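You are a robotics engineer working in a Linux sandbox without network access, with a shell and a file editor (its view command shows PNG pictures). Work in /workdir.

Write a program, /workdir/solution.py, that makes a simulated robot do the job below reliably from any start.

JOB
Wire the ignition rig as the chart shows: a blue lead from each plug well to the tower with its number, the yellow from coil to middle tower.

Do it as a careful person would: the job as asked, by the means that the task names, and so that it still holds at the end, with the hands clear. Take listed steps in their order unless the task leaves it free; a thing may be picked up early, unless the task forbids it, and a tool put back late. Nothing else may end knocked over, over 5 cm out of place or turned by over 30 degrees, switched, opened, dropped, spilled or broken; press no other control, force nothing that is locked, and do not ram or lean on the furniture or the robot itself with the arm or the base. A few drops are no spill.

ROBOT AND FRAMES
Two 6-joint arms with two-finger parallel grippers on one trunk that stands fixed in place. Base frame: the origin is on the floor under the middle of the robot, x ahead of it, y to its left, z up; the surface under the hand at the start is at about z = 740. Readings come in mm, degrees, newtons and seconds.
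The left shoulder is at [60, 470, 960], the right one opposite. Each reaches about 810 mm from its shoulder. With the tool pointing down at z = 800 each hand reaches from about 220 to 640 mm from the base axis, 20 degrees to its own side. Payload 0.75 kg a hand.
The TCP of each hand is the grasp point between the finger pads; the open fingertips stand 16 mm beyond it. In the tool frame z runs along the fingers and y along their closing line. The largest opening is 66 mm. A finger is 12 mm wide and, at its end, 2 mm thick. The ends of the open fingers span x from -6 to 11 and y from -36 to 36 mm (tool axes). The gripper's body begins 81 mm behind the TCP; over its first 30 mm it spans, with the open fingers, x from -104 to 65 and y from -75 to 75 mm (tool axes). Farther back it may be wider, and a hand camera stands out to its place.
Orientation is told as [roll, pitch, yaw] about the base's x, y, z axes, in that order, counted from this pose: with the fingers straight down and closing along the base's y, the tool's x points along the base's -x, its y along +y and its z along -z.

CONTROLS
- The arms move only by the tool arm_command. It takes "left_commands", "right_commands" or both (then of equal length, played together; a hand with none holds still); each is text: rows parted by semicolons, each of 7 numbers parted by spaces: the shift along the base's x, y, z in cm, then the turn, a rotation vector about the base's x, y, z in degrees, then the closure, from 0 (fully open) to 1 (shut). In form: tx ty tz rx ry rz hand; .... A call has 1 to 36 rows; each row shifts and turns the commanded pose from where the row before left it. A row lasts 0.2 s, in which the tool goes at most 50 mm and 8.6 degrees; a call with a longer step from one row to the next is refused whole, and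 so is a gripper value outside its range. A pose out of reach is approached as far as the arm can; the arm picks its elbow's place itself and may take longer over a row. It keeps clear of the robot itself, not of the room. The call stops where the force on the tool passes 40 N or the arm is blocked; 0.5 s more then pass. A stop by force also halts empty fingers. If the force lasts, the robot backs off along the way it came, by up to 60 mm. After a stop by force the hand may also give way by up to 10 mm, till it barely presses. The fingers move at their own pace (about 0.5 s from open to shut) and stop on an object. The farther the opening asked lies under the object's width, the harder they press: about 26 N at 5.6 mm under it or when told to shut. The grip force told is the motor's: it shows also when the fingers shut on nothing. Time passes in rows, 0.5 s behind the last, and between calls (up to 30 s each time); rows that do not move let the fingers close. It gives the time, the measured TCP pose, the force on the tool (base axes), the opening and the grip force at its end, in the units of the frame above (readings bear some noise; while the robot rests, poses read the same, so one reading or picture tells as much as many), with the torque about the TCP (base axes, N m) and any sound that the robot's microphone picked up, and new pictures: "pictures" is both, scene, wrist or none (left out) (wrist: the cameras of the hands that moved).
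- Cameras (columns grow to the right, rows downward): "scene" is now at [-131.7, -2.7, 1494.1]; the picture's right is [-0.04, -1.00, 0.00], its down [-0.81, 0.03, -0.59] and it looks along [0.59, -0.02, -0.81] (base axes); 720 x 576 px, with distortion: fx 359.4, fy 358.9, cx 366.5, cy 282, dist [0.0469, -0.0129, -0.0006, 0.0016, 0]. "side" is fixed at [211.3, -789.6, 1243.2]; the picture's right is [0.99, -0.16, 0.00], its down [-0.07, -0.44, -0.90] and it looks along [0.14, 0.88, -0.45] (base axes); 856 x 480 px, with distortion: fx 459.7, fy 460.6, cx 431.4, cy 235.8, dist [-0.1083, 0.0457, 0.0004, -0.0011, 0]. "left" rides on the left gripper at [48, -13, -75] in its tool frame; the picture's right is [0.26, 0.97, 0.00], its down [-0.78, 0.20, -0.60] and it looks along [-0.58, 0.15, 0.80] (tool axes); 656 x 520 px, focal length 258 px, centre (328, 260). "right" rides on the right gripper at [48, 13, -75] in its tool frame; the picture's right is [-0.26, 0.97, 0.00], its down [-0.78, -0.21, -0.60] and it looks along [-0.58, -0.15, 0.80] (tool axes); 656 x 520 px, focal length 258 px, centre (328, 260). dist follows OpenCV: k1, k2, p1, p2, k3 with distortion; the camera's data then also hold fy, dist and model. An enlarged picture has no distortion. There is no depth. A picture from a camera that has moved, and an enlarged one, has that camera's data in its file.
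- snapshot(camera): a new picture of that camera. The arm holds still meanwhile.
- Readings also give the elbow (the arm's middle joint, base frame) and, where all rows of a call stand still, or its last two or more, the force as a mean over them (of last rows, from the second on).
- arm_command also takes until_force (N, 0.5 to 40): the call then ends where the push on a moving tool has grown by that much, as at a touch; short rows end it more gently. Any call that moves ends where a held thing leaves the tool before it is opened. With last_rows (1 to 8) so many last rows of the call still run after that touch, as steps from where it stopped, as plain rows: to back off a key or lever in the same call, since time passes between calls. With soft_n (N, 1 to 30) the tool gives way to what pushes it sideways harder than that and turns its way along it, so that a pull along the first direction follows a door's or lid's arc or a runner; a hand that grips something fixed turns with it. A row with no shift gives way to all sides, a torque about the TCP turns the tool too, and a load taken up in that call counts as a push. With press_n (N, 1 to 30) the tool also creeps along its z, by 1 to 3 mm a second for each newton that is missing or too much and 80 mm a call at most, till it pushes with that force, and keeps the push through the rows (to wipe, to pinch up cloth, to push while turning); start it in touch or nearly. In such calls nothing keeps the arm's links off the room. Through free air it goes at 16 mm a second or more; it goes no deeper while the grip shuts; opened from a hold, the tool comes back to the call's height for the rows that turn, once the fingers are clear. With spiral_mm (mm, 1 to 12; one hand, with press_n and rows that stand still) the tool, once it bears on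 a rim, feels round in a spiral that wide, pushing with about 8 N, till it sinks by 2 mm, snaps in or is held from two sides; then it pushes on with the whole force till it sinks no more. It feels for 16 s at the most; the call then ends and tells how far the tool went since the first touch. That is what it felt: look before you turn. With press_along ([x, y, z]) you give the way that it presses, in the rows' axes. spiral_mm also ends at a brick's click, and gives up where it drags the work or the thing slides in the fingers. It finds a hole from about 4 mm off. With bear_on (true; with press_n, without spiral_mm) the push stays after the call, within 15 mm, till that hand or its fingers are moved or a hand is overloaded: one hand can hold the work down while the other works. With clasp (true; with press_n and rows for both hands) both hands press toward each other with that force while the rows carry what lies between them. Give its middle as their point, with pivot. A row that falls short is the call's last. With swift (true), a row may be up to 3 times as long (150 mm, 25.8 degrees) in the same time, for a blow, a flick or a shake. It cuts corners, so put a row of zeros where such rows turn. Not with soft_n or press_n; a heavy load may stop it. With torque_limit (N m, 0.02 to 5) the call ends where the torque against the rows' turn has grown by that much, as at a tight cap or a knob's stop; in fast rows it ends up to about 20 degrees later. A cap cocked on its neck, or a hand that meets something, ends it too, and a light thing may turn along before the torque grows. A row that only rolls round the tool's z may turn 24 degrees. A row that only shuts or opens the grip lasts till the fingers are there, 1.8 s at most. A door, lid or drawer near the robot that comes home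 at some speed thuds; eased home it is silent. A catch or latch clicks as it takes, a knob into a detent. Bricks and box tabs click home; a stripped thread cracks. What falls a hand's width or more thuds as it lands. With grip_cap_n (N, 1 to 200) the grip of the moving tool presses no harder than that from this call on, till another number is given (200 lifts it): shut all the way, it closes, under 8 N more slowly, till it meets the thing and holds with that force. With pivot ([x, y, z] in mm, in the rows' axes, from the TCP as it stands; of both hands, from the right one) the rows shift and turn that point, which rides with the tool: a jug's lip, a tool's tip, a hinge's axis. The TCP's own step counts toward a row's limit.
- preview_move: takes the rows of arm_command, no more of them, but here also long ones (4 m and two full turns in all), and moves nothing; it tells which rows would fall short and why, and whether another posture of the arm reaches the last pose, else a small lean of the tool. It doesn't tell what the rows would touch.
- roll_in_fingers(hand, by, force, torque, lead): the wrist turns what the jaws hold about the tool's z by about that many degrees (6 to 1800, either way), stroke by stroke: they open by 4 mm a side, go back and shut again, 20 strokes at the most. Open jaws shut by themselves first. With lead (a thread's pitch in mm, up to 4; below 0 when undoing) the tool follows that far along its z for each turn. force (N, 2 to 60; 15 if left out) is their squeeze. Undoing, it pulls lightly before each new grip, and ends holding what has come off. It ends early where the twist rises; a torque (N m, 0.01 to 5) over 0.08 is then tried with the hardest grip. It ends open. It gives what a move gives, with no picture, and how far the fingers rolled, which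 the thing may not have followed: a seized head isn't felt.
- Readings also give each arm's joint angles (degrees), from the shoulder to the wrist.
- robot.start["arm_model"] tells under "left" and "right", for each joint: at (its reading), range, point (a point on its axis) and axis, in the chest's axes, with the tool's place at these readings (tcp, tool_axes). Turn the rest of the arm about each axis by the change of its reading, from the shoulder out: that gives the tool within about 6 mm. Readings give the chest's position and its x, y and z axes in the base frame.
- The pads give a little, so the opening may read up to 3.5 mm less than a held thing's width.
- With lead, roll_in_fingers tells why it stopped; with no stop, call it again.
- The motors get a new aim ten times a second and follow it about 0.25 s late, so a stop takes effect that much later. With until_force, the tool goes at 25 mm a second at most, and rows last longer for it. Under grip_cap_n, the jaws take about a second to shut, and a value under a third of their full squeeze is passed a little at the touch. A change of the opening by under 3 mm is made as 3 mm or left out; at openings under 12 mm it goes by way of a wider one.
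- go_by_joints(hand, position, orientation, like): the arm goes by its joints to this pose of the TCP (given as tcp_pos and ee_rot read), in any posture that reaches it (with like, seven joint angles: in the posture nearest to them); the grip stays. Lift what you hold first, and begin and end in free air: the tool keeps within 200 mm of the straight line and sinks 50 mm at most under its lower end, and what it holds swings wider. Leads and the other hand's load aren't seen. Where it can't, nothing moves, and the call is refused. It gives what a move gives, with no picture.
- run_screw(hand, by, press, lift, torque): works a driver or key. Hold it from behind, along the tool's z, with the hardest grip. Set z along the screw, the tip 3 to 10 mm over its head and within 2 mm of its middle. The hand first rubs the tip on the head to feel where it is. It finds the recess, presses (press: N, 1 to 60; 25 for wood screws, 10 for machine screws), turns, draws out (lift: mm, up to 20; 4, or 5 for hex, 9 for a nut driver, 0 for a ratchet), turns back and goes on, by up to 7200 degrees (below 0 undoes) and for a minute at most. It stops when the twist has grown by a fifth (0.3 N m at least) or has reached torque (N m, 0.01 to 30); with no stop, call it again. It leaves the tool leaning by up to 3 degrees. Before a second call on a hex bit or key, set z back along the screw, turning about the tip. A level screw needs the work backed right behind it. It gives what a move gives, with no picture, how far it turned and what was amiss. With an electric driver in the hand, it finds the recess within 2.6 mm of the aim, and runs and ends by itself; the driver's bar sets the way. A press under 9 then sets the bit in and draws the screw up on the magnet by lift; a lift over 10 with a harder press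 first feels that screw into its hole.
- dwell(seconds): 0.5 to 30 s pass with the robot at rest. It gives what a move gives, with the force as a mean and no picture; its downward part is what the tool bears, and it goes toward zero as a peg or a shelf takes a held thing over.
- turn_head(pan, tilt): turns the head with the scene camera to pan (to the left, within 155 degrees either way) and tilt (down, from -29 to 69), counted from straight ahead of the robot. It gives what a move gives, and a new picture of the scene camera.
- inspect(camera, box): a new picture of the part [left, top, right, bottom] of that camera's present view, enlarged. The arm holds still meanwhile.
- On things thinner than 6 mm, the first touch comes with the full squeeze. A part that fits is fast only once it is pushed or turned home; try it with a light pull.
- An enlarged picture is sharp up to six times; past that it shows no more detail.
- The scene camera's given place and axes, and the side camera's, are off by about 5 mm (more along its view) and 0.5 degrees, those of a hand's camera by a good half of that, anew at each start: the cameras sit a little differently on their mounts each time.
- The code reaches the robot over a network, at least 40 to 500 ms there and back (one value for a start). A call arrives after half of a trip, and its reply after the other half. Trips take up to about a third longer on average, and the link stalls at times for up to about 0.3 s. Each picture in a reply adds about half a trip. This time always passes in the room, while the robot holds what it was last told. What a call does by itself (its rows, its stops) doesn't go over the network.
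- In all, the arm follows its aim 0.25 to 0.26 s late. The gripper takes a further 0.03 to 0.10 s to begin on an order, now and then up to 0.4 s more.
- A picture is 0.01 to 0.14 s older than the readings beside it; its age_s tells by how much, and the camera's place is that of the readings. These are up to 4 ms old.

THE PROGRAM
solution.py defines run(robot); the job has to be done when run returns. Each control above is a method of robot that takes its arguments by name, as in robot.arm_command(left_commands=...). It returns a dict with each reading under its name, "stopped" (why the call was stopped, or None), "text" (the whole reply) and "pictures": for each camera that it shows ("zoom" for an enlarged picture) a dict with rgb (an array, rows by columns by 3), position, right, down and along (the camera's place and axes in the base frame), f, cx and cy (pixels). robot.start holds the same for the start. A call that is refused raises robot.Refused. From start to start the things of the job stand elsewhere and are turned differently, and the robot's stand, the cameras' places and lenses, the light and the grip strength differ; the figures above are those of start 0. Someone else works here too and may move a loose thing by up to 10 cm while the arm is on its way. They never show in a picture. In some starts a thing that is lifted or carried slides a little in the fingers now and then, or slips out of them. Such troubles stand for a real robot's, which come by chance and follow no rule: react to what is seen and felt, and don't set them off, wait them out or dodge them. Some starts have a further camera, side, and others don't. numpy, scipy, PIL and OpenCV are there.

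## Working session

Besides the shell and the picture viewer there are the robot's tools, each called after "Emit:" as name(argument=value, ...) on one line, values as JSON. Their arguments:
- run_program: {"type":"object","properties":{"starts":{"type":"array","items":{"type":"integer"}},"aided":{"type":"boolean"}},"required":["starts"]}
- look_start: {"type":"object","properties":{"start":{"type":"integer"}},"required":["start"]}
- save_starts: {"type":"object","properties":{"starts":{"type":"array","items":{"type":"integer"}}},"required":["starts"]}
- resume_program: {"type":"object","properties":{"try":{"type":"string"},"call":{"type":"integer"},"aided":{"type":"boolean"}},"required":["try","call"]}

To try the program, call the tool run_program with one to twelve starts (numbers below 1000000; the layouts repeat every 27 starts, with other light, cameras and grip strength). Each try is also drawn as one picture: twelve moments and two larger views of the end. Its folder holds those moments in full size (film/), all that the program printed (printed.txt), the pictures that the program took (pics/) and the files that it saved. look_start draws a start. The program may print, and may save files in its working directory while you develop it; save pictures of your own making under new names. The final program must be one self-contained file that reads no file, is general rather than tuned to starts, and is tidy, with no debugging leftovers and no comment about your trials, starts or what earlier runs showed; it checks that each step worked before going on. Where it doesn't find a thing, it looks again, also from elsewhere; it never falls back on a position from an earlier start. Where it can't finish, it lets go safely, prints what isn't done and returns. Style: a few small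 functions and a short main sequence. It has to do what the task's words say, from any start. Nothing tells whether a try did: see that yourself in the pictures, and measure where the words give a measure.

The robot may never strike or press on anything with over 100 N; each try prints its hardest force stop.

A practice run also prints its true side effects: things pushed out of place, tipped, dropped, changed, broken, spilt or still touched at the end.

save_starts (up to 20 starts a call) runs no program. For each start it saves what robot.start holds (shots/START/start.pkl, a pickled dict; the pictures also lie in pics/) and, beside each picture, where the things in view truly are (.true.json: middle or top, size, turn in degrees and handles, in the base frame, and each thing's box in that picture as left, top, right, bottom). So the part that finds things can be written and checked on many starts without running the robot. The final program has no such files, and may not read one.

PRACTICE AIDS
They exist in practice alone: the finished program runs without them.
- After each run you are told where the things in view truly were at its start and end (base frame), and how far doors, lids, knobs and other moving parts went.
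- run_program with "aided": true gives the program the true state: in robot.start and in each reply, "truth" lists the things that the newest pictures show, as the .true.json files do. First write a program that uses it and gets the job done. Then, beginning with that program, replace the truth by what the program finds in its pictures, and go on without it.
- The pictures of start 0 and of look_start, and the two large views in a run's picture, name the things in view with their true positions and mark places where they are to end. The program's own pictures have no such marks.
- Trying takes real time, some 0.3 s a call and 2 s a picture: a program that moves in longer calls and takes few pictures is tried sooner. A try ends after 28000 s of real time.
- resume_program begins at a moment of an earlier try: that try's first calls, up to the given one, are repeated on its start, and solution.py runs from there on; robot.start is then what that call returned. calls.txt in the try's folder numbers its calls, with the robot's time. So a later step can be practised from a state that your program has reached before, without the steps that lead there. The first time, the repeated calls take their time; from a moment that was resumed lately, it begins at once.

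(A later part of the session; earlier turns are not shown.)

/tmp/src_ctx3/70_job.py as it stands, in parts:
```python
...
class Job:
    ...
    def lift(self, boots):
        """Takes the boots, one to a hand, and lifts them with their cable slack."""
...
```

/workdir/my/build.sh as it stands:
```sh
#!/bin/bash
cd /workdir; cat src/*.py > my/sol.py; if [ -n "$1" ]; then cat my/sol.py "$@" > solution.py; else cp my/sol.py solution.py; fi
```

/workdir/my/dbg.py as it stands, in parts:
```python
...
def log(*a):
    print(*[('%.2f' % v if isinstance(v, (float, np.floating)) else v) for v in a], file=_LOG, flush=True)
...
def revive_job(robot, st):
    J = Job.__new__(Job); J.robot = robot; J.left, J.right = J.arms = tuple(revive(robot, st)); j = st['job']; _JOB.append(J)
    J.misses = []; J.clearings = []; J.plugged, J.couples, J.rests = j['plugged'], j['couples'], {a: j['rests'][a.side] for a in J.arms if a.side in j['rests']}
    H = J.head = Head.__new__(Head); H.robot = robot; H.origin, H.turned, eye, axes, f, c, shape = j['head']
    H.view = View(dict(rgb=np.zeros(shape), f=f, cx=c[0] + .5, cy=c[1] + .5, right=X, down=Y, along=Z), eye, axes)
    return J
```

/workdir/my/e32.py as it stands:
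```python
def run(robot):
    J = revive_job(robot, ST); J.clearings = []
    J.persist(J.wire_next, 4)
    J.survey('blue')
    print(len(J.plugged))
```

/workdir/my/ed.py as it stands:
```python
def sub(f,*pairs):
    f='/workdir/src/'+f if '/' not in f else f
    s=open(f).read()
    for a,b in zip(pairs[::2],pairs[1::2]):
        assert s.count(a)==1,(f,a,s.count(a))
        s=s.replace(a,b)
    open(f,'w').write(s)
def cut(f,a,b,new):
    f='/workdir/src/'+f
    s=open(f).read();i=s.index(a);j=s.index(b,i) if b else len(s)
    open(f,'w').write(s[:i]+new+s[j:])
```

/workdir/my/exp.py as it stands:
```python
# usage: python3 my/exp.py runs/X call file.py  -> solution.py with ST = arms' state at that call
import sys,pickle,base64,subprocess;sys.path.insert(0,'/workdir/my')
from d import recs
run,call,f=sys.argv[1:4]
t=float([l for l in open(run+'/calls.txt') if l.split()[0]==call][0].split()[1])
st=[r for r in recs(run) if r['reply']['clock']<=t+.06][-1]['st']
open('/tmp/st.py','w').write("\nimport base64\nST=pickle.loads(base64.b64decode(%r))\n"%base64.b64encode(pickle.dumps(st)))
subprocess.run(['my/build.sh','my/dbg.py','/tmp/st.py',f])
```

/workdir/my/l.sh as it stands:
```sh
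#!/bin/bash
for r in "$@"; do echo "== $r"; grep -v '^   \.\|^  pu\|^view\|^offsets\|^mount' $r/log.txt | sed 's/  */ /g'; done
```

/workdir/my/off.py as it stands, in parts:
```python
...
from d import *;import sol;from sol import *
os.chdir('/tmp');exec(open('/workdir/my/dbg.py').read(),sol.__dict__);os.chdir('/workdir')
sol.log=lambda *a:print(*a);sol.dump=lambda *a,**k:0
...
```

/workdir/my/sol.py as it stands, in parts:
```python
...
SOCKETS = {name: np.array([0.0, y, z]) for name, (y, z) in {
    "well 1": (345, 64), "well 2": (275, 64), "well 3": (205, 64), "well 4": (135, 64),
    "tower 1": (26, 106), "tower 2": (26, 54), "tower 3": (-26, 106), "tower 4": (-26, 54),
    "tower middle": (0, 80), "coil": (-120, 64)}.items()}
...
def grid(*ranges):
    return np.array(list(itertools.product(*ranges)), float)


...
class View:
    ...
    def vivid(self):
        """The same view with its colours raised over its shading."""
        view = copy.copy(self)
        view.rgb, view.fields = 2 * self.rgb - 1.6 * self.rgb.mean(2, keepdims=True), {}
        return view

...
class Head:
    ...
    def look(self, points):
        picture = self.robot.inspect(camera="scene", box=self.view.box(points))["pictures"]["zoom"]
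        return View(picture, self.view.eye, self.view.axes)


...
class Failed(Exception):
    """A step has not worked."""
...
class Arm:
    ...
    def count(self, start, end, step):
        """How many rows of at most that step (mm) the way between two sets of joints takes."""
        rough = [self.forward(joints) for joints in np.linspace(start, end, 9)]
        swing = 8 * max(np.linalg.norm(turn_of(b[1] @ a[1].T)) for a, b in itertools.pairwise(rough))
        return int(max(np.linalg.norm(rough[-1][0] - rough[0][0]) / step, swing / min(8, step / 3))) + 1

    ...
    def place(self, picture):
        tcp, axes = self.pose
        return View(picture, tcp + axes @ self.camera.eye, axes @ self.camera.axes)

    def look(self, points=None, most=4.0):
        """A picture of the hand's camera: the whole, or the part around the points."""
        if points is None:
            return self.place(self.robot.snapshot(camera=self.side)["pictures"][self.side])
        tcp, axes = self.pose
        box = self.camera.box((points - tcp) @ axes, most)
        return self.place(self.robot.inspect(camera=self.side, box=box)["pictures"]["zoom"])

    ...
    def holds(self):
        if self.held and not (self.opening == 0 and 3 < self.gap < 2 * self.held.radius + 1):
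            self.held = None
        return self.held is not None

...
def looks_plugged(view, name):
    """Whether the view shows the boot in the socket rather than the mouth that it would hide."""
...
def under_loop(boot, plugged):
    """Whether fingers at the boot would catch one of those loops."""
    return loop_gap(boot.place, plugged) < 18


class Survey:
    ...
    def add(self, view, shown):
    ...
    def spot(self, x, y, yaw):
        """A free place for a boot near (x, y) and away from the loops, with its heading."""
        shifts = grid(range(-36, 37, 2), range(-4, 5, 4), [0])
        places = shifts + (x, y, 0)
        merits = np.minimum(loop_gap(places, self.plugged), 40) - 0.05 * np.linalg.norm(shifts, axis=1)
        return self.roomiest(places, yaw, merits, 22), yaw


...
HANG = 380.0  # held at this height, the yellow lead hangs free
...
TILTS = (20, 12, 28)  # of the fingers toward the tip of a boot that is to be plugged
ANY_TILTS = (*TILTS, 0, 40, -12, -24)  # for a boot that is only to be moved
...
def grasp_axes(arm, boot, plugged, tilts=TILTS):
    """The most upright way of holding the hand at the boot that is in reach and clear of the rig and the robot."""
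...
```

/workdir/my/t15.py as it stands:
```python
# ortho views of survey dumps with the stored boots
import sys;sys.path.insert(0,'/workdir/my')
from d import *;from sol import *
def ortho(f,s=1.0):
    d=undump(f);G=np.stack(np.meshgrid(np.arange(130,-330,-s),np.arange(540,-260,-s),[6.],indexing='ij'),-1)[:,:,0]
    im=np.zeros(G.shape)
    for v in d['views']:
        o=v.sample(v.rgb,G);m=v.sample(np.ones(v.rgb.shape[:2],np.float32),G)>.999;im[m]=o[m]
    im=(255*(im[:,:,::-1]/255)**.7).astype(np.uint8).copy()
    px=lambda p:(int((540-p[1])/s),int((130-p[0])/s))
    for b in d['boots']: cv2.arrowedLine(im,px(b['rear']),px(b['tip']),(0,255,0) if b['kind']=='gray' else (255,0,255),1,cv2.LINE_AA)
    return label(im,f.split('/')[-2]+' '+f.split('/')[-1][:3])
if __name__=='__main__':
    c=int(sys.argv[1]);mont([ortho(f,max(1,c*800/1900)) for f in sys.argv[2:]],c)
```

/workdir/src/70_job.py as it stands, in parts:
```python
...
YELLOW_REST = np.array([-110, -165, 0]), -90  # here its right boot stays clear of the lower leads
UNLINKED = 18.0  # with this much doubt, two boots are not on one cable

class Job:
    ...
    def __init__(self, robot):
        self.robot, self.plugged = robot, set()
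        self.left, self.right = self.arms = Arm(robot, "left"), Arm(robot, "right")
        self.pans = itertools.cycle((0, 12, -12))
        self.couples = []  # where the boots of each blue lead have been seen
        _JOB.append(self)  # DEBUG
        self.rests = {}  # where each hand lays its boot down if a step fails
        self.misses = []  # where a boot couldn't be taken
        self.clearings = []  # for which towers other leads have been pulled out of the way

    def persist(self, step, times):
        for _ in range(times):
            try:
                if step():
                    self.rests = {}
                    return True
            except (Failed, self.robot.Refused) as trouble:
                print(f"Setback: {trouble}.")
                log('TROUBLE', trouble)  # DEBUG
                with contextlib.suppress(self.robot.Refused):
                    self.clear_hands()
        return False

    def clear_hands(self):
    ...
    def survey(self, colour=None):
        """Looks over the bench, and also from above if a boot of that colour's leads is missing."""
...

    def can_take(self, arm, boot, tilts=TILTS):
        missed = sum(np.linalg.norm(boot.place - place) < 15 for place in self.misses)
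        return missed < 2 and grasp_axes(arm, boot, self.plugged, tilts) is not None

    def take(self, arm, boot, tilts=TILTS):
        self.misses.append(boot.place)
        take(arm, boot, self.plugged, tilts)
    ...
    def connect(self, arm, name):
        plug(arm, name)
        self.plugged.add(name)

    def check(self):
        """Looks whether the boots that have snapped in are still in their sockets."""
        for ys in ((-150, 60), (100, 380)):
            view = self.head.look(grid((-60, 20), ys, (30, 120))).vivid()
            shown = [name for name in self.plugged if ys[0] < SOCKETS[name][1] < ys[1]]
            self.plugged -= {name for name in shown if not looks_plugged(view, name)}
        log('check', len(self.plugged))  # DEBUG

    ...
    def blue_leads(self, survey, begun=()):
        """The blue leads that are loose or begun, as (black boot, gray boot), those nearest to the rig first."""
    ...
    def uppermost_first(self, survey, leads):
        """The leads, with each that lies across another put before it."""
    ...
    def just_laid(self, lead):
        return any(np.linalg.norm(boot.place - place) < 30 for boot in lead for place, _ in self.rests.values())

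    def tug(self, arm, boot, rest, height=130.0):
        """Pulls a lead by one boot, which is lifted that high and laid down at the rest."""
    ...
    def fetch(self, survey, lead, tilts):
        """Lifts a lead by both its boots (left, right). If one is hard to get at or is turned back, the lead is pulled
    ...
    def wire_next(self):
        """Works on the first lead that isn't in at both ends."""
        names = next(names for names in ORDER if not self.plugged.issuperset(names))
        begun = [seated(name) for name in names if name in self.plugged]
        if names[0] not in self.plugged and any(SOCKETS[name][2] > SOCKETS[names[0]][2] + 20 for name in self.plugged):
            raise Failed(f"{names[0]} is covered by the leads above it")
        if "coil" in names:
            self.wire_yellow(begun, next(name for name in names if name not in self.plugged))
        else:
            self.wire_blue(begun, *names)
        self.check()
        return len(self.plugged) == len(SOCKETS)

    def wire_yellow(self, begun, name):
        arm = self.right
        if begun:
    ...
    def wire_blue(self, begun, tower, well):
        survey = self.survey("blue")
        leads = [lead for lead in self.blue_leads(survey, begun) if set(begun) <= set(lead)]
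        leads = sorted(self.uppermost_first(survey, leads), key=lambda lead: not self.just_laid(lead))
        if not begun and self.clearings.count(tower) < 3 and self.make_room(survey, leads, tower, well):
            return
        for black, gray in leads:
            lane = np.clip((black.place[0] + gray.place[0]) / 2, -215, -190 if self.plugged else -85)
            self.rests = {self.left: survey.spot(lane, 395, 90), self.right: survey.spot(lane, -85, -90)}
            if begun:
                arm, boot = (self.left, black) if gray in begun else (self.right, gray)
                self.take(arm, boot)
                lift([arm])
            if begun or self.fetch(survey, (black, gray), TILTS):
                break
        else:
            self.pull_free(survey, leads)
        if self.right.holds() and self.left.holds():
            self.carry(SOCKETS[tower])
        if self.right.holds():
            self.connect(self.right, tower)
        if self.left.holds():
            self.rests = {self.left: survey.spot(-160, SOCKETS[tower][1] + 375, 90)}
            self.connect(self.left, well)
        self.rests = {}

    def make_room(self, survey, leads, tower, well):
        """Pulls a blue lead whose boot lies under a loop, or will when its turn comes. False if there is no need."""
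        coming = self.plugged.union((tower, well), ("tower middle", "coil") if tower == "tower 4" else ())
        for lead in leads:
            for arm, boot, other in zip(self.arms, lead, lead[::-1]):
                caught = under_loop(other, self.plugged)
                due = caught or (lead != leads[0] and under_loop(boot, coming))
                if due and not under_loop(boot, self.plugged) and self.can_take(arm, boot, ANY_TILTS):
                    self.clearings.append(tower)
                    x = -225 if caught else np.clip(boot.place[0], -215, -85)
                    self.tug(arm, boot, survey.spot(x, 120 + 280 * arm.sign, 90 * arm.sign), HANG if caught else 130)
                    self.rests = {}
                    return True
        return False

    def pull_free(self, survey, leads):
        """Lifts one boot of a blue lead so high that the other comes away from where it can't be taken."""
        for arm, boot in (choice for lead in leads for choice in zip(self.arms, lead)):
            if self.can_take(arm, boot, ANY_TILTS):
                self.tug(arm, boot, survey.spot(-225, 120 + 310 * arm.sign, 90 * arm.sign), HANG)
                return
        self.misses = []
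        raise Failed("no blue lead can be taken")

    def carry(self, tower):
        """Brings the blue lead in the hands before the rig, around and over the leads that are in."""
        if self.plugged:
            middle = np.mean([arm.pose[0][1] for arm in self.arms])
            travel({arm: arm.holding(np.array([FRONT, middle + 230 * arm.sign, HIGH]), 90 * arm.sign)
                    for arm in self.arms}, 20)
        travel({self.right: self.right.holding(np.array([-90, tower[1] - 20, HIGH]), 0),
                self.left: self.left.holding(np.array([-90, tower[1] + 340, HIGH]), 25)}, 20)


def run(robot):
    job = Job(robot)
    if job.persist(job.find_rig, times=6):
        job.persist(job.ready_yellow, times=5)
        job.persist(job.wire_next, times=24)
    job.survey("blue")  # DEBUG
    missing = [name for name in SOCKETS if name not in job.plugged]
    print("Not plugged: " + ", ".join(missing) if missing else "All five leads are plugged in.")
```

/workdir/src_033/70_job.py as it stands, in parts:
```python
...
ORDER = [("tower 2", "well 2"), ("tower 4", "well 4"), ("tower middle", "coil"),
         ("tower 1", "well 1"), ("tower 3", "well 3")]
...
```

Emit:
resume_program(try="033_start126", call=442)

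```text
start 126: the program ran to its end; ended at 666 s after 54 calls; force stops 5, the hardest at 63 N; side effects: none; picture: runs/034_start126/film.png
truly, at the start (base frame, mm): ignition lead middle [248.0, 34.0, 745.0]; plug boot middle [245.0, 289.0, 749.0], turned -176.0 degrees; tower boot middle [251.0, -216.0, 748.0], turned 0.0 degrees; ignition lead middle [281.0, -49.0, 745.0]; plug boot middle [284.0, 206.0, 749.0], turned -177.0 degrees; tower boot middle [278.0, -299.0, 748.0], turned -1.0 degrees; ignition lead middle [332.0, 31.0, 745.0]; plug boot middle [323.0, 286.0, 749.0], turned -174.0 degrees; tower boot middle [341.0, -218.0, 748.0], turned 1.0 degrees; ignition lead middle [438.0, -35.0, 745.0]; plug boot middle [464.0, 219.0, 749.0], turned 176.0 degrees; tower boot middle [413.0, -283.0, 748.0], turned -5.0 degrees; coil lead middle [430.0, -18.0, 748.0]; tower boot middle [419.0, 151.0, 748.0], turned 3.0 degrees; tower boot middle [445.0, -187.0, 749.0], turned -159.0 degrees; flange nut middle [385.0, 380.0, 746.0], turned -90.0 degrees
truly, at the end (base frame, mm): ignition lead middle [245.0, 33.0, 745.0]; plug boot middle [246.0, 288.0, 750.0], turned -1.0 degrees; tower boot middle [250.0, -216.0, 749.0], turned -178.0 degrees; ignition lead middle [301.0, -100.0, 754.0]; plug boot middle [383.0, 135.0, 750.0], turned -37.0 degrees; tower boot middle [301.0, -345.0, 749.0], turned -168.0 degrees; ignition lead middle [353.0, -69.0, 771.0]; plug boot middle [486.0, 10.0, 802.0], turned -90.0 degrees; tower boot middle [480.0, -151.0, 791.0], turned -95.0 degrees; ignition lead middle [363.0, 28.0, 773.0]; plug boot middle [486.0, 150.0, 802.0], turned 86.0 degrees; tower boot middle [480.0, -99.0, 792.0],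 turned 93.0 degrees; coil lead middle [390.0, -185.0, 800.0]; tower boot middle [479.0, -245.0, 801.0], turned 81.0 degrees; tower boot middle [480.0, -125.0, 818.0], turned -92.0 degrees; flange nut middle [385.0, 430.0, 746.0], turned -90.0 degrees
Setback: a hand was stopped on its way.
Setback: a hand was stopped on its way.
Setback: a hand was stopped on its way.
Setback: a hand was stopped on its way.
5
```

```bash
cd /workdir && sed 's/  */ /g' runs/034_start126/log.txt | sed 's/lag.*\] F/F/' | cut -c1-130 | head -70; ls runs/034_start126/film | head -20; cat my/mont.py
```

```text
survey 1 2 bb(-248,402)88 bg(-242,-87)-87 bg(-191,-215)-78 bb(-114,250)57
 . 600.7 r [ -17.2 -138.8 166.4] F [-3.4 -2. 0.8] gap 27.30 
 . 602.1 r [ -17.7 -138.1 88.8] F [-11.2 -4.5 20.6] gap 26.50 
EVENT 603.1 {'stopped': 'stopped in row 1 (right hand): the force on the tool passed its limit at 63 N (the readings are from afte
 . 603.1 r [ -17.6 -137.5 89.1] F [-5.6 -3.8 9.9] gap 26.50 {'stopped': 'stopped in row 1 (right hand): the force on the tool pass
TROUBLE a hand was stopped on its way
 . 603.9 l [-161.6 531.6 281.7] F [ 1. -1. 1.] gap 27.50 
 . 605.3 l [-160.2 531.8 322.8] F [ 0.2 -0.1 -1.5] gap 27.50 
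 . 606.1 l [-160.3 531.8 323.3] F [ 0.5 1. -3.4] gap 27.50 
 . 607.2 l [-163.1 535.9 261.3] F [ 1.4 -0.9 1.7] gap 27.50 
 . 608.0 r [ -17.5 -137.9 89.1] F [-4.1 -3.5 7.8] gap 26.70 
 . 609.3 r [ -28. -138. 128.] F [ 3.5 1.3 -2.5] gap 27.30 
 . 610.4 r [ -25.7 -137.2 174.8] F [ 0.3 0.9 -2.8] gap 27.30 
 . 612.2 r [-164.2 -296.3 271.8] F [2.7 1.2 1.9] gap 27.30 
survey 2 2 bb(-248,402)88 bg(-242,-87)-87 bg(-191,-215)-78 bb(-114,250)57
 . 618.1 r [ -20.6 -145.3 165.8] F [-3.7 -2. 0.4] gap 27.30 
 . 619.5 r [ -14.6 -138.3 88.3] F [-9.9 -2.4 18. ] gap 26.20 
EVENT 620.4 {'stopped': 'stopped in row 1 (right hand): the force on the tool passed its limit at 49 N (the readings are from afte
 . 620.4 r [ -15.3 -138.3 87.5] F [-6.5 -3.8 9.6] gap 26.70 {'stopped': 'stopped in row 1 (right hand): the force on the tool pass
TROUBLE a hand was stopped on its way
 . 621.2 l [-162.9 536.4 260.4] F [ 1.5 -0.3 1.8] gap 27.50 
 . 622.6 l [-163. 536.5 311.1] F [ 0.3 -0.7 -3. ] gap 27.50 
 . 623.4 l [-163.2 536.5 311.7] F [ 1.1 -0.8 -3.5] gap 27.50 
 . 624.4 l [-163.1 535.1 262.9] F [1. 0.4 3.2] gap 27.50 
 . 625.2 r [ -15.2 -138.5 87.6] F [-6.3 -3.3 9.9] gap 26.70 
 . 626.6 r [ -24.5 -136.5 127.1] F [ 4.4 2. -1.5] gap 27.30 
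 . 627.6 r [ -24.3 -135.3 174.7] F [-1.8 0.8 -2.4] gap 27.30 
 . 629.5 r [-163.1 -300. 271. ] F [ 3.2 1.7 -0.1] gap 27.30 
survey 3 2 bb(-248,402)88 bg(-242,-87)-87 bg(-191,-215)-78 bb(-114,250)57
 . 635.1 r [ -19.9 -142.6 167. ] F [-2.6 -2.3 0.6] gap 27.30 
 . 636.5 r [ -16.4 -136.2 88.7] F [-8.8 -3.5 15.4] gap 26.20 
EVENT 637.5 {'stopped': 'stopped in row 1 (right hand): the force on the tool passed its limit at 59 N (the readings are from afte
 . 637.5 r [ -16.7 -135.2 88.6] F [-4.6 -2.9 10.1] gap 26.70 {'stopped': 'stopped in row 1 (right hand): the force on the tool pas
TROUBLE a hand was stopped on its way
 . 638.3 l [-162.6 534.9 261.5] F [ 1.7 -0.5 1.2] gap 27.50 
 . 639.6 l [-163.2 535.4 312. ] F [ 0.1 0.9 -3.6] gap 27.50 
 . 640.4 l [-163.2 535.4 312.5] F [ 0.5 0.1 -3.1] gap 27.50 
 . 641.4 l [-163.2 536.8 262.5] F [-0.1 -0.7 2. ] gap 27.50 
 . 642.2 r [ -16.6 -135.3 88.6] F [-4.8 -3. 8.6] gap 26.70 
 . 643.6 r [ -25.7 -134.6 128.6] F [ 4.8 2.4 -2.6] gap 27.30 
 . 644.6 r [ -25.1 -133.5 175.6] F [-0.1 0.1 -3.5] gap 27.30 
 . 646.5 r [-161.7 -297. 269.1] F [ 4.9 0.9 -0.4] gap 27.30 
survey 4 2 bb(-248,402)88 bg(-242,-87)-87 bg(-191,-215)-78 bb(-114,250)57
 . 652.3 r [ -20.8 -143.9 165.5] F [-3.8 -3.3 -0.2] gap 27.30 
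 . 653.7 r [ -17.1 -137.9 87.3] F [-8. -3. 17.5] gap 26.50 
EVENT 654.7 {'stopped': 'stopped in row 1 (right hand): the force on the tool passed its limit at 59 N (the readings are from afte
 . 654.7 r [ -17.2 -137.2 86.8] F [-7.7 -4.2 10.1] gap 26.50 {'stopped': 'stopped in row 1 (right hand): the force on the tool pas
TROUBLE a hand was stopped on its way
 . 655.5 l [-163.1 536.9 261.8] F [ 1.7 -0.8 1.4] gap 27.50 
 . 656.9 l [-164.3 537.5 310.7] F [ 0.2 0.3 -2.4] gap 27.50 
 . 657.7 l [-164.1 537.5 311.1] F [ 0.3 -0.4 -3.5] gap 27.50 
 . 658.7 l [-165.6 536.7 270.4] F [-0.1 0.4 2.6] gap 27.50 
 . 659.5 r [ -17.1 -137.2 87.4] F [-5.6 -3.7 8.3] gap 26.50 
 . 660.9 r [ -27.4 -135.7 125.3] F [ 3.1 1.8 -0.9] gap 27.30 
 . 661.9 r [ -26.7 -133. 175.5] F [-0.4 0.1 -2.5] gap 27.30 
 . 663.9 r [-163.3 -298.6 272.8] F [3.1 0.5 0.9] gap 27.30 
survey 5 2 bb(-248,402)88 bg(-242,-87)-87 bg(-191,-215)-78 bb(-114,250)57
00_0s.png
01_31s.png
02_75s.png
03_98s.png
04_125s.png
05_157s.png
06_219s.png
07_274s.png
08_339s.png
09_418s.png
10_577s.png
11_666s.png
import sys,cv2,numpy as np
# mont.py cols width files...
cols,w=int(sys.argv[1]),int(sys.argv[2]);ims=[]
for f in sys.argv[3:]:
    im=cv2.imread(f);im=cv2.resize(im,(w,int(im.shape[0]*w/im.shape[1])),interpolation=cv2.INTER_AREA)
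    cv2.putText(im,f.split('/')[-1][:-4],(5,14),0,.45,(0,255,0),1);ims.append(im)
h=max(i.shape[0] for i in ims);ims=[np.pad(i,((0,h-i.shape[0]),(0,0),(0,0))) for i in ims]
while len(ims)%cols: ims.append(ims[0]*0)
cv2.imwrite('/workdir/my/a.png',np.vstack([np.hstack(ims[i:i+cols]) for i in range(0,len(ims),cols)]))
```

View /workdir/runs/034_start126/film.png

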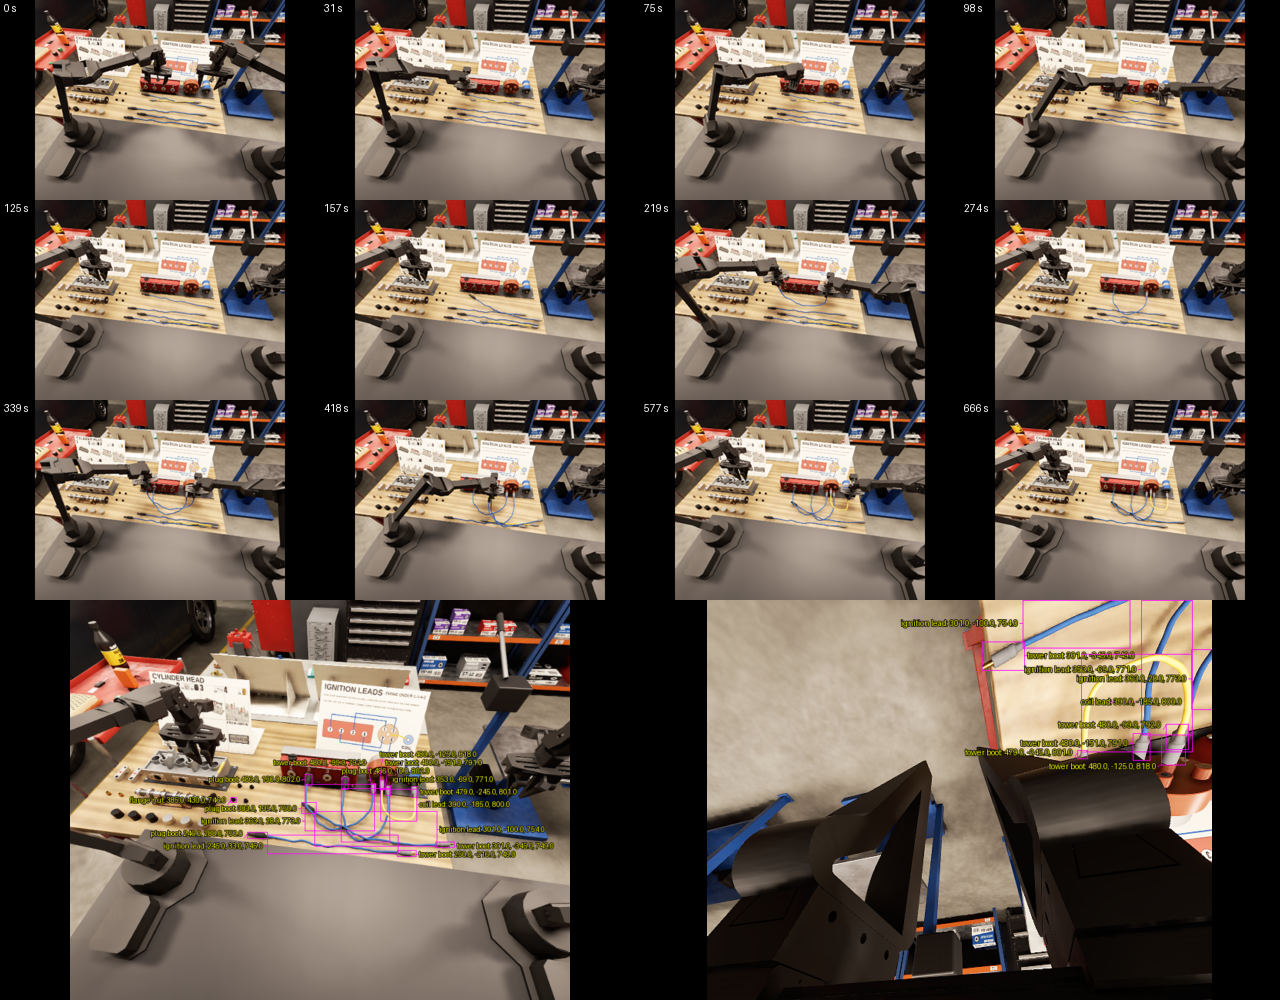

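```bash
cd /workdir && python3 - <<'E'
import sys;sys.path.insert(0,'/workdir/my')
from ed import *
sub('70_job.py',
'''        self.robot, self.plugged = robot, set()
''','''        self.robot, self.snapped, self.plugged = robot, set(), set()
''',
'''        self.misses = []  # where a boot couldn't be taken
''','''        self.misses, self.patience = [], 2  # where boots couldn't be taken, and how often a place is tried
''',
'''    def can_take(self, arm, boot, tilts=TILTS):
        missed = sum(np.linalg.norm(boot.place - place) < 15 for place in self.misses)
        return missed < 2 and grasp_axes(arm, boot, self.plugged, tilts) is not None

    def take(self, arm, boot, tilts=TILTS):
''','''    def missed(self, boot):
        return sum(np.linalg.norm(boot.place - place) < 15 for place in self.misses)

    def can_take(self, arm, boot, tilts=TILTS):
        return self.missed(boot) < self.patience and grasp_axes(arm, boot, self.plugged, tilts) is not None

    def take(self, arm, boot, tilts=TILTS):
        if self.missed(boot) >= MOST_TRIES:
            raise Failed("a boot can't be taken")
''',
'''        self.plugged.add(name)
''','''        self.snapped.add(name)
        self.plugged.add(name)
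        self.misses, self.patience = [], 2
''',
'''            view = self.head.look(grid((-60, 20), ys, (30, 120))).vivid()
            shown = [name for name in self.plugged if ys[0] < SOCKETS[name][1] < ys[1]]
            self.plugged -= {name for name in shown if not looks_plugged(view, name)}
''','''            names = [name for name in self.snapped if ys[0] < SOCKETS[name][1] < ys[1]]
            if names:
                view = self.head.look(grid((-60, 20), ys, (30, 120))).vivid()
                self.plugged.update(name for name in names if looks_plugged(view, name))
''','''        for ys in ((-150, 60), (100, 380)):
''','''        self.plugged = set()
        for ys in ((-150, 60), (100, 380)):
''',
'''        names = next(names for names in ORDER if not self.plugged.issuperset(names))
''','''        self.check()
        names = next((names for names in ORDER if not self.plugged.issuperset(names)), None)
        if names is None:
            return True
''','''        self.check()
        return len(self.plugged) == len(SOCKETS)
''','''        return False
''',
'''                self.misses = []
                raise''','''                self.patience = MOST_TRIES
                raise''','''        self.misses = []
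        raise''','''        self.patience = MOST_TRIES
        raise''',
'''UNLINKED = 18.0''','''MOST_TRIES = 4  # at a boot that stays where it is
UNLINKED = 18.0''','times=24','times=30')
sub('/workdir/my/dbg.py',"J.misses = [];","J.misses = []; J.patience = 2; J.snapped = set(j['plugged']);")
sub('/workdir/my/e32.py',"J.clearings = []","J.snapped.add('coil')")
E
for r in runs/02[3-8]* runs/03[23]*; do python3 - $r <<'E'
import sys
n=0
for l in open(sys.argv[1]+'/log.txt'):
    if l.startswith('SNAP'): n+=1
    if l.startswith('check') and int(l.split()[1])!=n: print(sys.argv[1],n,l.strip());break
E
done 2>/dev/null; python3 my/exp.py runs/033_start126 442 my/e32.py
```

```text
runs/027_start66 10 check 9
```

Emit:
resume_program(try="033_start126", call=442)

```text
start 126: the program ran to its end; ended at 911 s after 356 calls; force stops 0; side effects: none; picture: runs/035_start126/film.png
truly, at the start (base frame, mm): ignition lead middle [248.0, 34.0, 745.0]; plug boot middle [245.0, 289.0, 749.0], turned -176.0 degrees; tower boot middle [251.0, -216.0, 748.0], turned 0.0 degrees; ignition lead middle [281.0, -49.0, 745.0]; plug boot middle [284.0, 206.0, 749.0], turned -177.0 degrees; tower boot middle [278.0, -299.0, 748.0], turned -1.0 degrees; ignition lead middle [332.0, 31.0, 745.0]; plug boot middle [323.0, 286.0, 749.0], turned -174.0 degrees; tower boot middle [341.0, -218.0, 748.0], turned 1.0 degrees; ignition lead middle [438.0, -35.0, 745.0]; plug boot middle [464.0, 219.0, 749.0], turned 176.0 degrees; tower boot middle [413.0, -283.0, 748.0], turned -5.0 degrees; coil lead middle [430.0, -18.0, 748.0]; tower boot middle [419.0, 151.0, 748.0], turned 3.0 degrees; tower boot middle [445.0, -187.0, 749.0], turned -159.0 degrees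; flange nut middle [385.0, 380.0, 746.0], turned -90.0 degrees
truly, at the end (base frame, mm): ignition lead middle [358.0, -36.0, 808.0]; plug boot middle [486.0, 80.0, 802.0], turned -90.0 degrees; tower boot middle [480.0, -151.0, 844.0], turned -91.0 degrees; ignition lead middle [378.0, 60.0, 801.0]; plug boot middle [486.0, 220.0, 802.0], turned -89.0 degrees; tower boot middle [480.0, -98.0, 844.0], turned -94.0 degrees; ignition lead middle [352.0, -70.0, 773.0]; plug boot middle [486.0, 10.0, 802.0], turned -90.0 degrees; tower boot middle [480.0, -151.0, 791.0], turned -95.0 degrees; ignition lead middle [362.0, 27.0, 775.0]; plug boot middle [486.0, 150.0, 802.0], turned 87.0 degrees; tower boot middle [480.0, -99.0, 791.0], turned 95.0 degrees; coil lead middle [390.0, -185.0, 802.0]; tower boot middle [480.0, -245.0, 802.0], turned 90.0 degrees; tower boot middle [480.0, -125.0, 818.0], turned -92.0 degrees; flange nut middle [385.0, 430.0, 746.0], turned -90.0 degrees
10
```

```bash
cd /workdir; my/l.sh runs/035_start126 | cut -c1-130 | head -22; my/l.sh runs/027_start66 | grep -B3 -A6 'check 9' | cut -c1-130 | head -24; python3 my/t15.py 3 $(ls runs/035_start126/*survey.pkl | head -3)
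```

```text
== runs/035_start126
check 6
survey 1 2 bg(-191,-215)-78 bg(-242,-87)-87 bb(-248,402)88 bb(-114,250)57
doubts [[18.0, -1.6], [3.2, 18.0]]
tug right (array([-235., -164., 0.]), -90)
take 2 right gray [-192.4 -216.4 10.1] off [-0.6 -0.6 1.6] yaw -78 pitch 1 q 0.41 [0.07, -0.34, -0.94]
held [ 3. -0.9 10.8] 10.30
check 6
survey 3 2 bb(-155,206)30 bg(-244,-87)-85 bb(-248,402)87 bg(-267,-207)111
doubts [[18.0, 18.0], [-1.5, 18.0]]
tug left (array([-205., 430., 0.]), 90)
take 4 left black [-157.2 205.6 13.4] off [-2. -0.9 4.8] yaw 31 pitch -5 q 0.47 [0.25, 0.14, -0.96]
held [ 5.7 5.8 13. ] 11.30
check 6
survey 5 2 bg(-244,-87)-86 bb(-248,402)88 bb(-209,433)87 bg(-274,-52)-101
doubts [[-1.6, 10.4], [6.8, 2.4]]
crossing 6 [-248.5 50.8 7. ] 208 44
take 7 left black [-212.2 430.6 11.4] off [-3. -2.5 2.9] yaw 88 pitch 0 q 0.45 [0.01, 0.34, -0.94]
held [2.8 0. 9.2] 11.30
take 8 right gray [-276.7 -53.5 10.9] off [-2.2 -1. 2.3] yaw -102 pitch -2 q 0.39 [-0.3, -0.14, -0.94]
held [ 2.3 -0.9 12.6] 10.10
sight 9 tower 1 held [ 3. -1. 12.2] tilt 12 dtip [ 0.7 -1. -0.2] 0.36 socket [0.5 0.1 0.3] 0.21 gap 15.30
SNAP 14 [15.9 -0.8 -0.4] [16.3 -0.5 -1.3]
sight 59 well 3 held [ 3.4 1. 10.3] tilt 20 dtip [0.6 1.6 0.5] 0.36 socket [ 0.5 -1.1 0.2] 0.20 gap 17.50
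SNAP 17 [25.2 -0.2 -0.9] [25.6 0.1 -1.7]
check 9
survey 60 2 yg(-74,-148)-36
take 61 right gray [ -78.1 -147.9 11.6] off [ 5.8 -1.5 3.6] yaw -36 pitch -3 q 0.39 [0.24, -0.18, -0.96]
held [ 2.3 -2.4 9.5] 11.00
sight 62 coil held [ 3.3 -1. 10. ] tilt 19 dtip [ 0.8 -1.5 0. ] 0.35 socket [-0. -1. -0.2] 0.21 gap 15.60
SNAP 14 [14.7 -0.7 0.1] [16.1 -0.9 -0.3]
check 10
```

View /workdir/my/a.png

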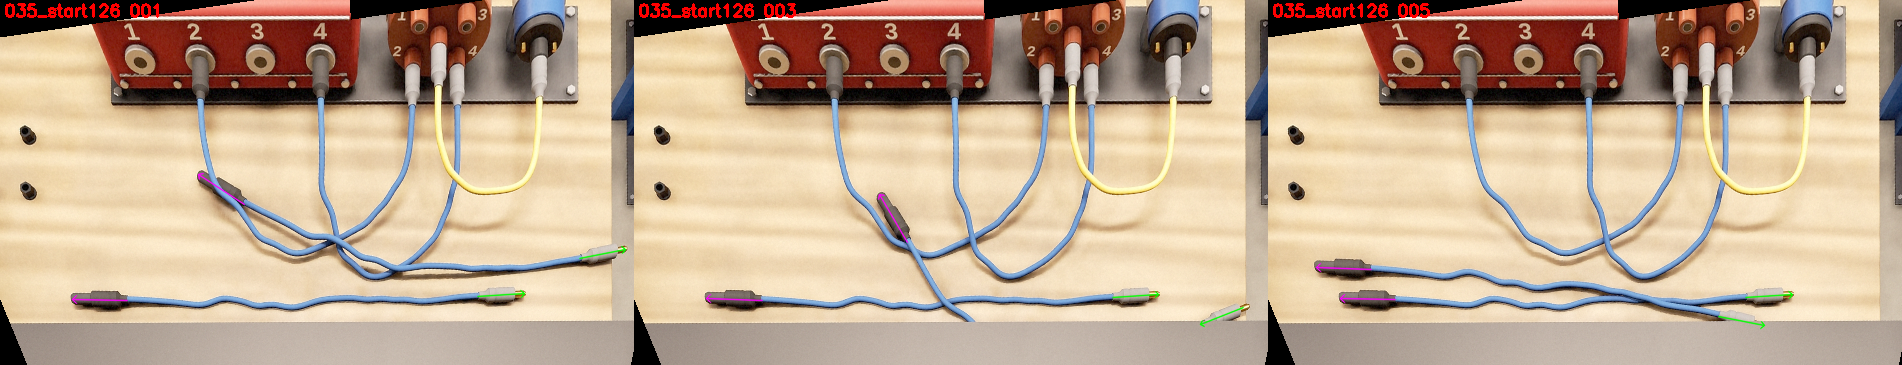

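```bash
cd /workdir && python3 - <<'E'
import sys;sys.path.insert(0,'/workdir/my')
from ed import *
cut('70_job.py','    def make_room(','    def carry(','''    def make_room(self, survey, leads, tower, well):
        """Pulls a blue lead whose boot lies under a loop, or will when its turn comes. False if there is no need."""
        coming = self.plugged.union((tower, well), ("tower middle", "coil") if tower == "tower 4" else ())
        for lead in leads:
            for arm, boot, other in zip(self.arms, lead, lead[::-1]):
                caught = under_loop(other, self.plugged)
                due = caught or (lead != leads[0] and under_loop(boot, coming))
                if due and not under_loop(boot, self.plugged) and self.can_take(arm, boot, ANY_TILTS):
                    self.clearings.append(tower)
                    if caught:
                        self.pull_free(survey, arm, boot)
                    else:
                        lane = np.clip(boot.place[0], -215, -85)
                        self.tug(arm, boot, survey.spot(lane, 120 + 280 * arm.sign, 90 * arm.sign))
                    self.rests = {}
                    return True
        return False

    def pull_free(self, survey, arm, boot):
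        """Lifts one boot of a blue lead so high that the other comes away from where it can't be taken."""
        self.tug(arm, boot, survey.spot(-210, 120 + 310 * arm.sign, 90 * arm.sign), HANG)

''')
sub('70_job.py','''        else:
            self.pull_free(survey, leads)
''','''        else:
            choices = (choice for lead in leads for choice in zip(self.arms, lead))
            choice = next((choice for choice in choices if self.can_take(*choice, ANY_TILTS)), None)
            if choice is None:
                self.patience = MOST_TRIES
                raise Failed("no blue lead can be taken")
            self.pull_free(survey, *choice)
''')
E
sed -n '/def wire_blue/,/def make_room/p' src/70_job.py; sed -i 's/J.wire_next, 4/J.wire_next, 3/' my/e32.py; python3 my/exp.py runs/033_start136 408 my/e32.py
```

```text
    def wire_blue(self, begun, tower, well):
        survey = self.survey("blue")
        leads = [lead for lead in self.blue_leads(survey, begun) if set(begun) <= set(lead)]
        leads = sorted(self.uppermost_first(survey, leads), key=lambda lead: not self.just_laid(lead))
        if not begun and self.clearings.count(tower) < 3 and self.make_room(survey, leads, tower, well):
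            return
        for black, gray in leads:
            lane = np.clip((black.place[0] + gray.place[0]) / 2, -215, -190 if self.plugged else -85)
            self.rests = {self.left: survey.spot(lane, 395, 90), self.right: survey.spot(lane, -85, -90)}
            if begun:
                arm, boot = (self.left, black) if gray in begun else (self.right, gray)
                self.take(arm, boot)
                lift([arm])
            if begun or self.fetch(survey, (black, gray), TILTS):
                break
        else:
            choices = (choice for lead in leads for choice in zip(self.arms, lead))
            choice = next((choice for choice in choices if self.can_take(*choice, ANY_TILTS)), None)
            if choice is None:
                self.patience = MOST_TRIES
                raise Failed("no blue lead can be taken")
            self.pull_free(survey, *choice)
        if self.right.holds() and self.left.holds():
            self.carry(SOCKETS[tower])
        if self.right.holds():
            self.connect(self.right, tower)
        if self.left.holds():
            self.rests = {self.left: survey.spot(-160, SOCKETS[tower][1] + 375, 90)}
            self.connect(self.left, well)
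        self.rests = {}

    def make_room(self, survey, leads, tower, well):
```

Emit:
resume_program(try="033_start136", call=408)

```text
start 136: the program ran to its end; ended at 1113 s after 214 calls; force stops 0; side effects: none; picture: runs/036_start136/film.png
truly, at the start (base frame, mm): ignition lead middle [283.0, -52.0, 745.0]; plug boot middle [273.0, 203.0, 749.0], turned -174.0 degrees; tower boot middle [293.0, -301.0, 748.0], turned 2.0 degrees; ignition lead middle [349.0, 64.0, 745.0]; plug boot middle [369.0, 317.0, 749.0], turned -11.0 degrees; tower boot middle [364.0, -184.0, 748.0], turned 13.0 degrees; ignition lead middle [415.0, -103.0, 749.0]; plug boot middle [526.0, 122.0, 759.0], turned -82.0 degrees; tower boot middle [372.0, -345.0, 748.0], turned 180.0 degrees; ignition lead middle [510.0, -91.0, 745.0]; plug boot middle [508.0, 164.0, 749.0], turned 4.0 degrees; tower boot middle [479.0, -337.0, 748.0], turned 168.0 degrees; coil lead middle [594.0, -108.0, 768.0]; tower boot middle [466.0, -3.0, 749.0], turned -137.0 degrees; tower boot middle [727.0, -185.0, 830.0], turned 67.0 degrees; flange nut middle [435.0, 330.0, 746.0], turned -90.0 degrees
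truly, at the end (base frame, mm): ignition lead middle [408.0, -86.0, 808.0]; plug boot middle [536.0, 30.0, 802.0], turned -88.0 degrees; tower boot middle [530.0, -201.0, 844.0], turned 114.0 degrees; ignition lead middle [428.0, 10.0, 801.0]; plug boot middle [536.0, 170.0, 802.0], turned -87.0 degrees; tower boot middle [530.0, -148.0, 844.0], turned -108.0 degrees; ignition lead middle [403.0, -121.0, 780.0]; plug boot middle [536.0, -40.0, 802.0], turned 91.0 degrees; tower boot middle [530.0, -201.0, 792.0], turned 55.0 degrees; ignition lead middle [412.0, -22.0, 775.0]; plug boot middle [536.0, 100.0, 802.0], turned 89.0 degrees; tower boot middle [530.0, -149.0, 792.0], turned -152.0 degrees; coil lead middle [440.0, -235.0, 802.0]; tower boot middle [530.0, -295.0, 802.0], turned 90.0 degrees; tower boot middle [530.0, -175.0, 818.0], turned 98.0 degrees; large tappet middle [310.0, 435.0, 754.0], turned -90.0 degrees
10
```

```bash
cd /workdir && python3 - <<'E'
import sys;sys.path.insert(0,'/workdir/my')
from ed import *
cut('70_job.py','    def wire_blue(','    def make_room(','''    def wire_blue(self, begun, tower, well):
        survey = self.survey("blue")
        leads = [lead for lead in self.blue_leads(survey, begun) if set(begun) <= set(lead)]
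        leads = sorted(self.uppermost_first(survey, leads), key=lambda lead: not self.just_laid(lead))
        if begun or self.clearings.count(tower) > 2 or not self.make_room(survey, leads, tower, well):
            self.fetch_blue(survey, leads, begun)
        if self.right.holds() and self.left.holds():
            self.carry(SOCKETS[tower])
        if self.right.holds():
            self.connect(self.right, tower)
        if self.left.holds():
            self.rests = {self.left: survey.spot(-160, SOCKETS[tower][1] + 375, 90)}
            self.connect(self.left, well)

    def fetch_blue(self, survey, leads, begun):
        """Lifts the loose boots of the first lead that allows it, or else moves a lead to where it may."""
        for black, gray in leads:
            lane = np.clip((black.place[0] + gray.place[0]) / 2, -215, -190 if self.plugged else -85)
            self.rests = {self.left: survey.spot(lane, 395, 90), self.right: survey.spot(lane, -85, -90)}
            if begun:
                arm, boot = (self.left, black) if gray in begun else (self.right, gray)
                self.take(arm, boot)
                lift([arm])
            if begun or self.fetch(survey, (black, gray), TILTS):
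                return
        for arm, boot in (choice for lead in leads for choice in zip(self.arms, lead)):
            if self.can_take(arm, boot, ANY_TILTS):
                self.pull_free(survey, arm, boot)
                return
        self.patience = MOST_TRIES
        raise Failed("no blue lead can be taken")

''')
sub('70_job.py','''            raise
        self.rests = {}
''','''            raise
''','''        self.misses, self.patience = [], 2

''','''        self.misses, self.patience = [], 2
        del self.rests[arm]

''')
E
my/l.sh runs/036_start136 | cut -c1-130 | head -16; python3 my/t15.py 3 $(ls runs/036_start136/*survey.pkl | head -3)
```

```text
== runs/036_start136
check 6
survey 1 2 bb(-178,482)81 bb(-272,365)91 bg(-250,-122)-87 bg(-180,-6)-81
doubts [[18.0, -1.9], [-1.0, 18.0]]
tug left (array([-220., 430., 0.]), 90)
take 2 left black [-179.6 480.7 9.8] off [-1.2 -1.7 1.5] yaw 82 pitch 0 q 0.44 [0.05, 0.34, -0.94]
held [ 2.2 0.6 10. ] 11.60
check 6
survey 3 2 bb(-220,430)89 bb(-272,365)91 bg(-251,-122)-84 bg(-230,-58)-91
doubts [[14.1, 2.6], [-1.3, 16.0]]
take 4 left black [-221.3 431.2 9.3] off [-0.9 0.9 0.8] yaw 90 pitch 1 q 0.44 [0.01, 0.34, -0.94]
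held [ 2.6 -0.2 9.4] 11.60
take 5 right gray [-232.3 -58.4 10.3] off [-1.4 0.5 1.9] yaw -93 pitch 1 q 0.40 [-0.01, -0.31, -0.95]
held [ 2.7 -0.6 11. ] 10.30
sight 6 tower 1 held [ 3.3 -0.4 10.9] tilt 21 dtip [ 0.7 -0.6 0.3] 0.33 socket [-0.2 -0.1 -0.2] 0.28 gap 15.60
SNAP 20 [14.8 0.3 -0.5] [16. 0.2 -0.8]
```

View /workdir/my/a.png

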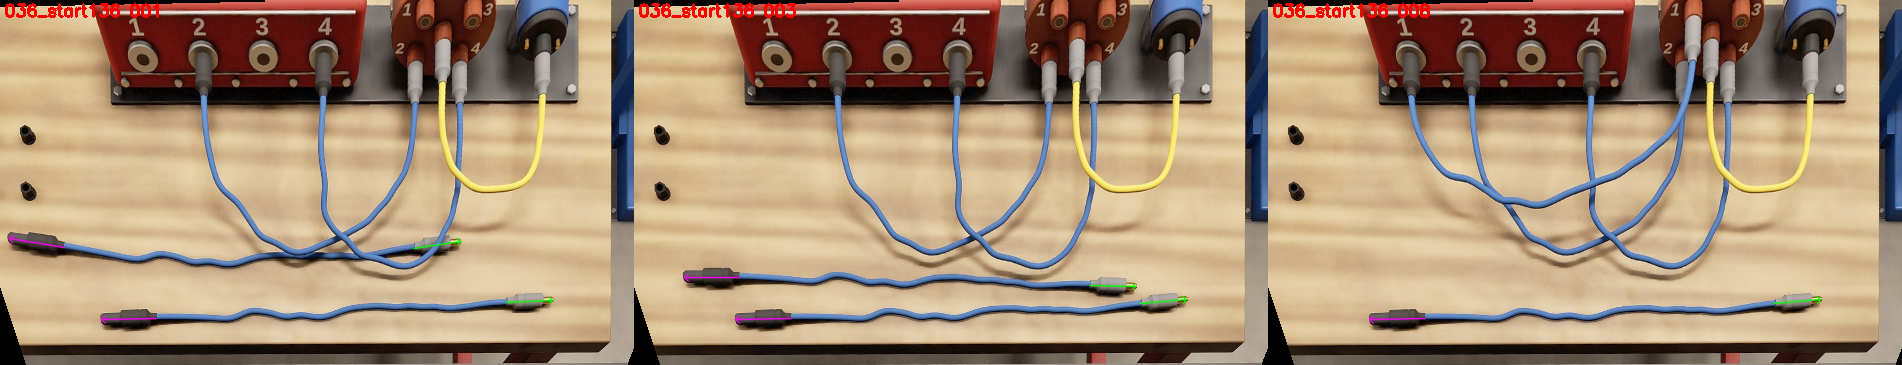

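```bash
cd /workdir; my/build.sh my/dbg.py && python3 -c "import sys;sys.path.insert(0,'my');import sol"
```

```text
(no output)
```

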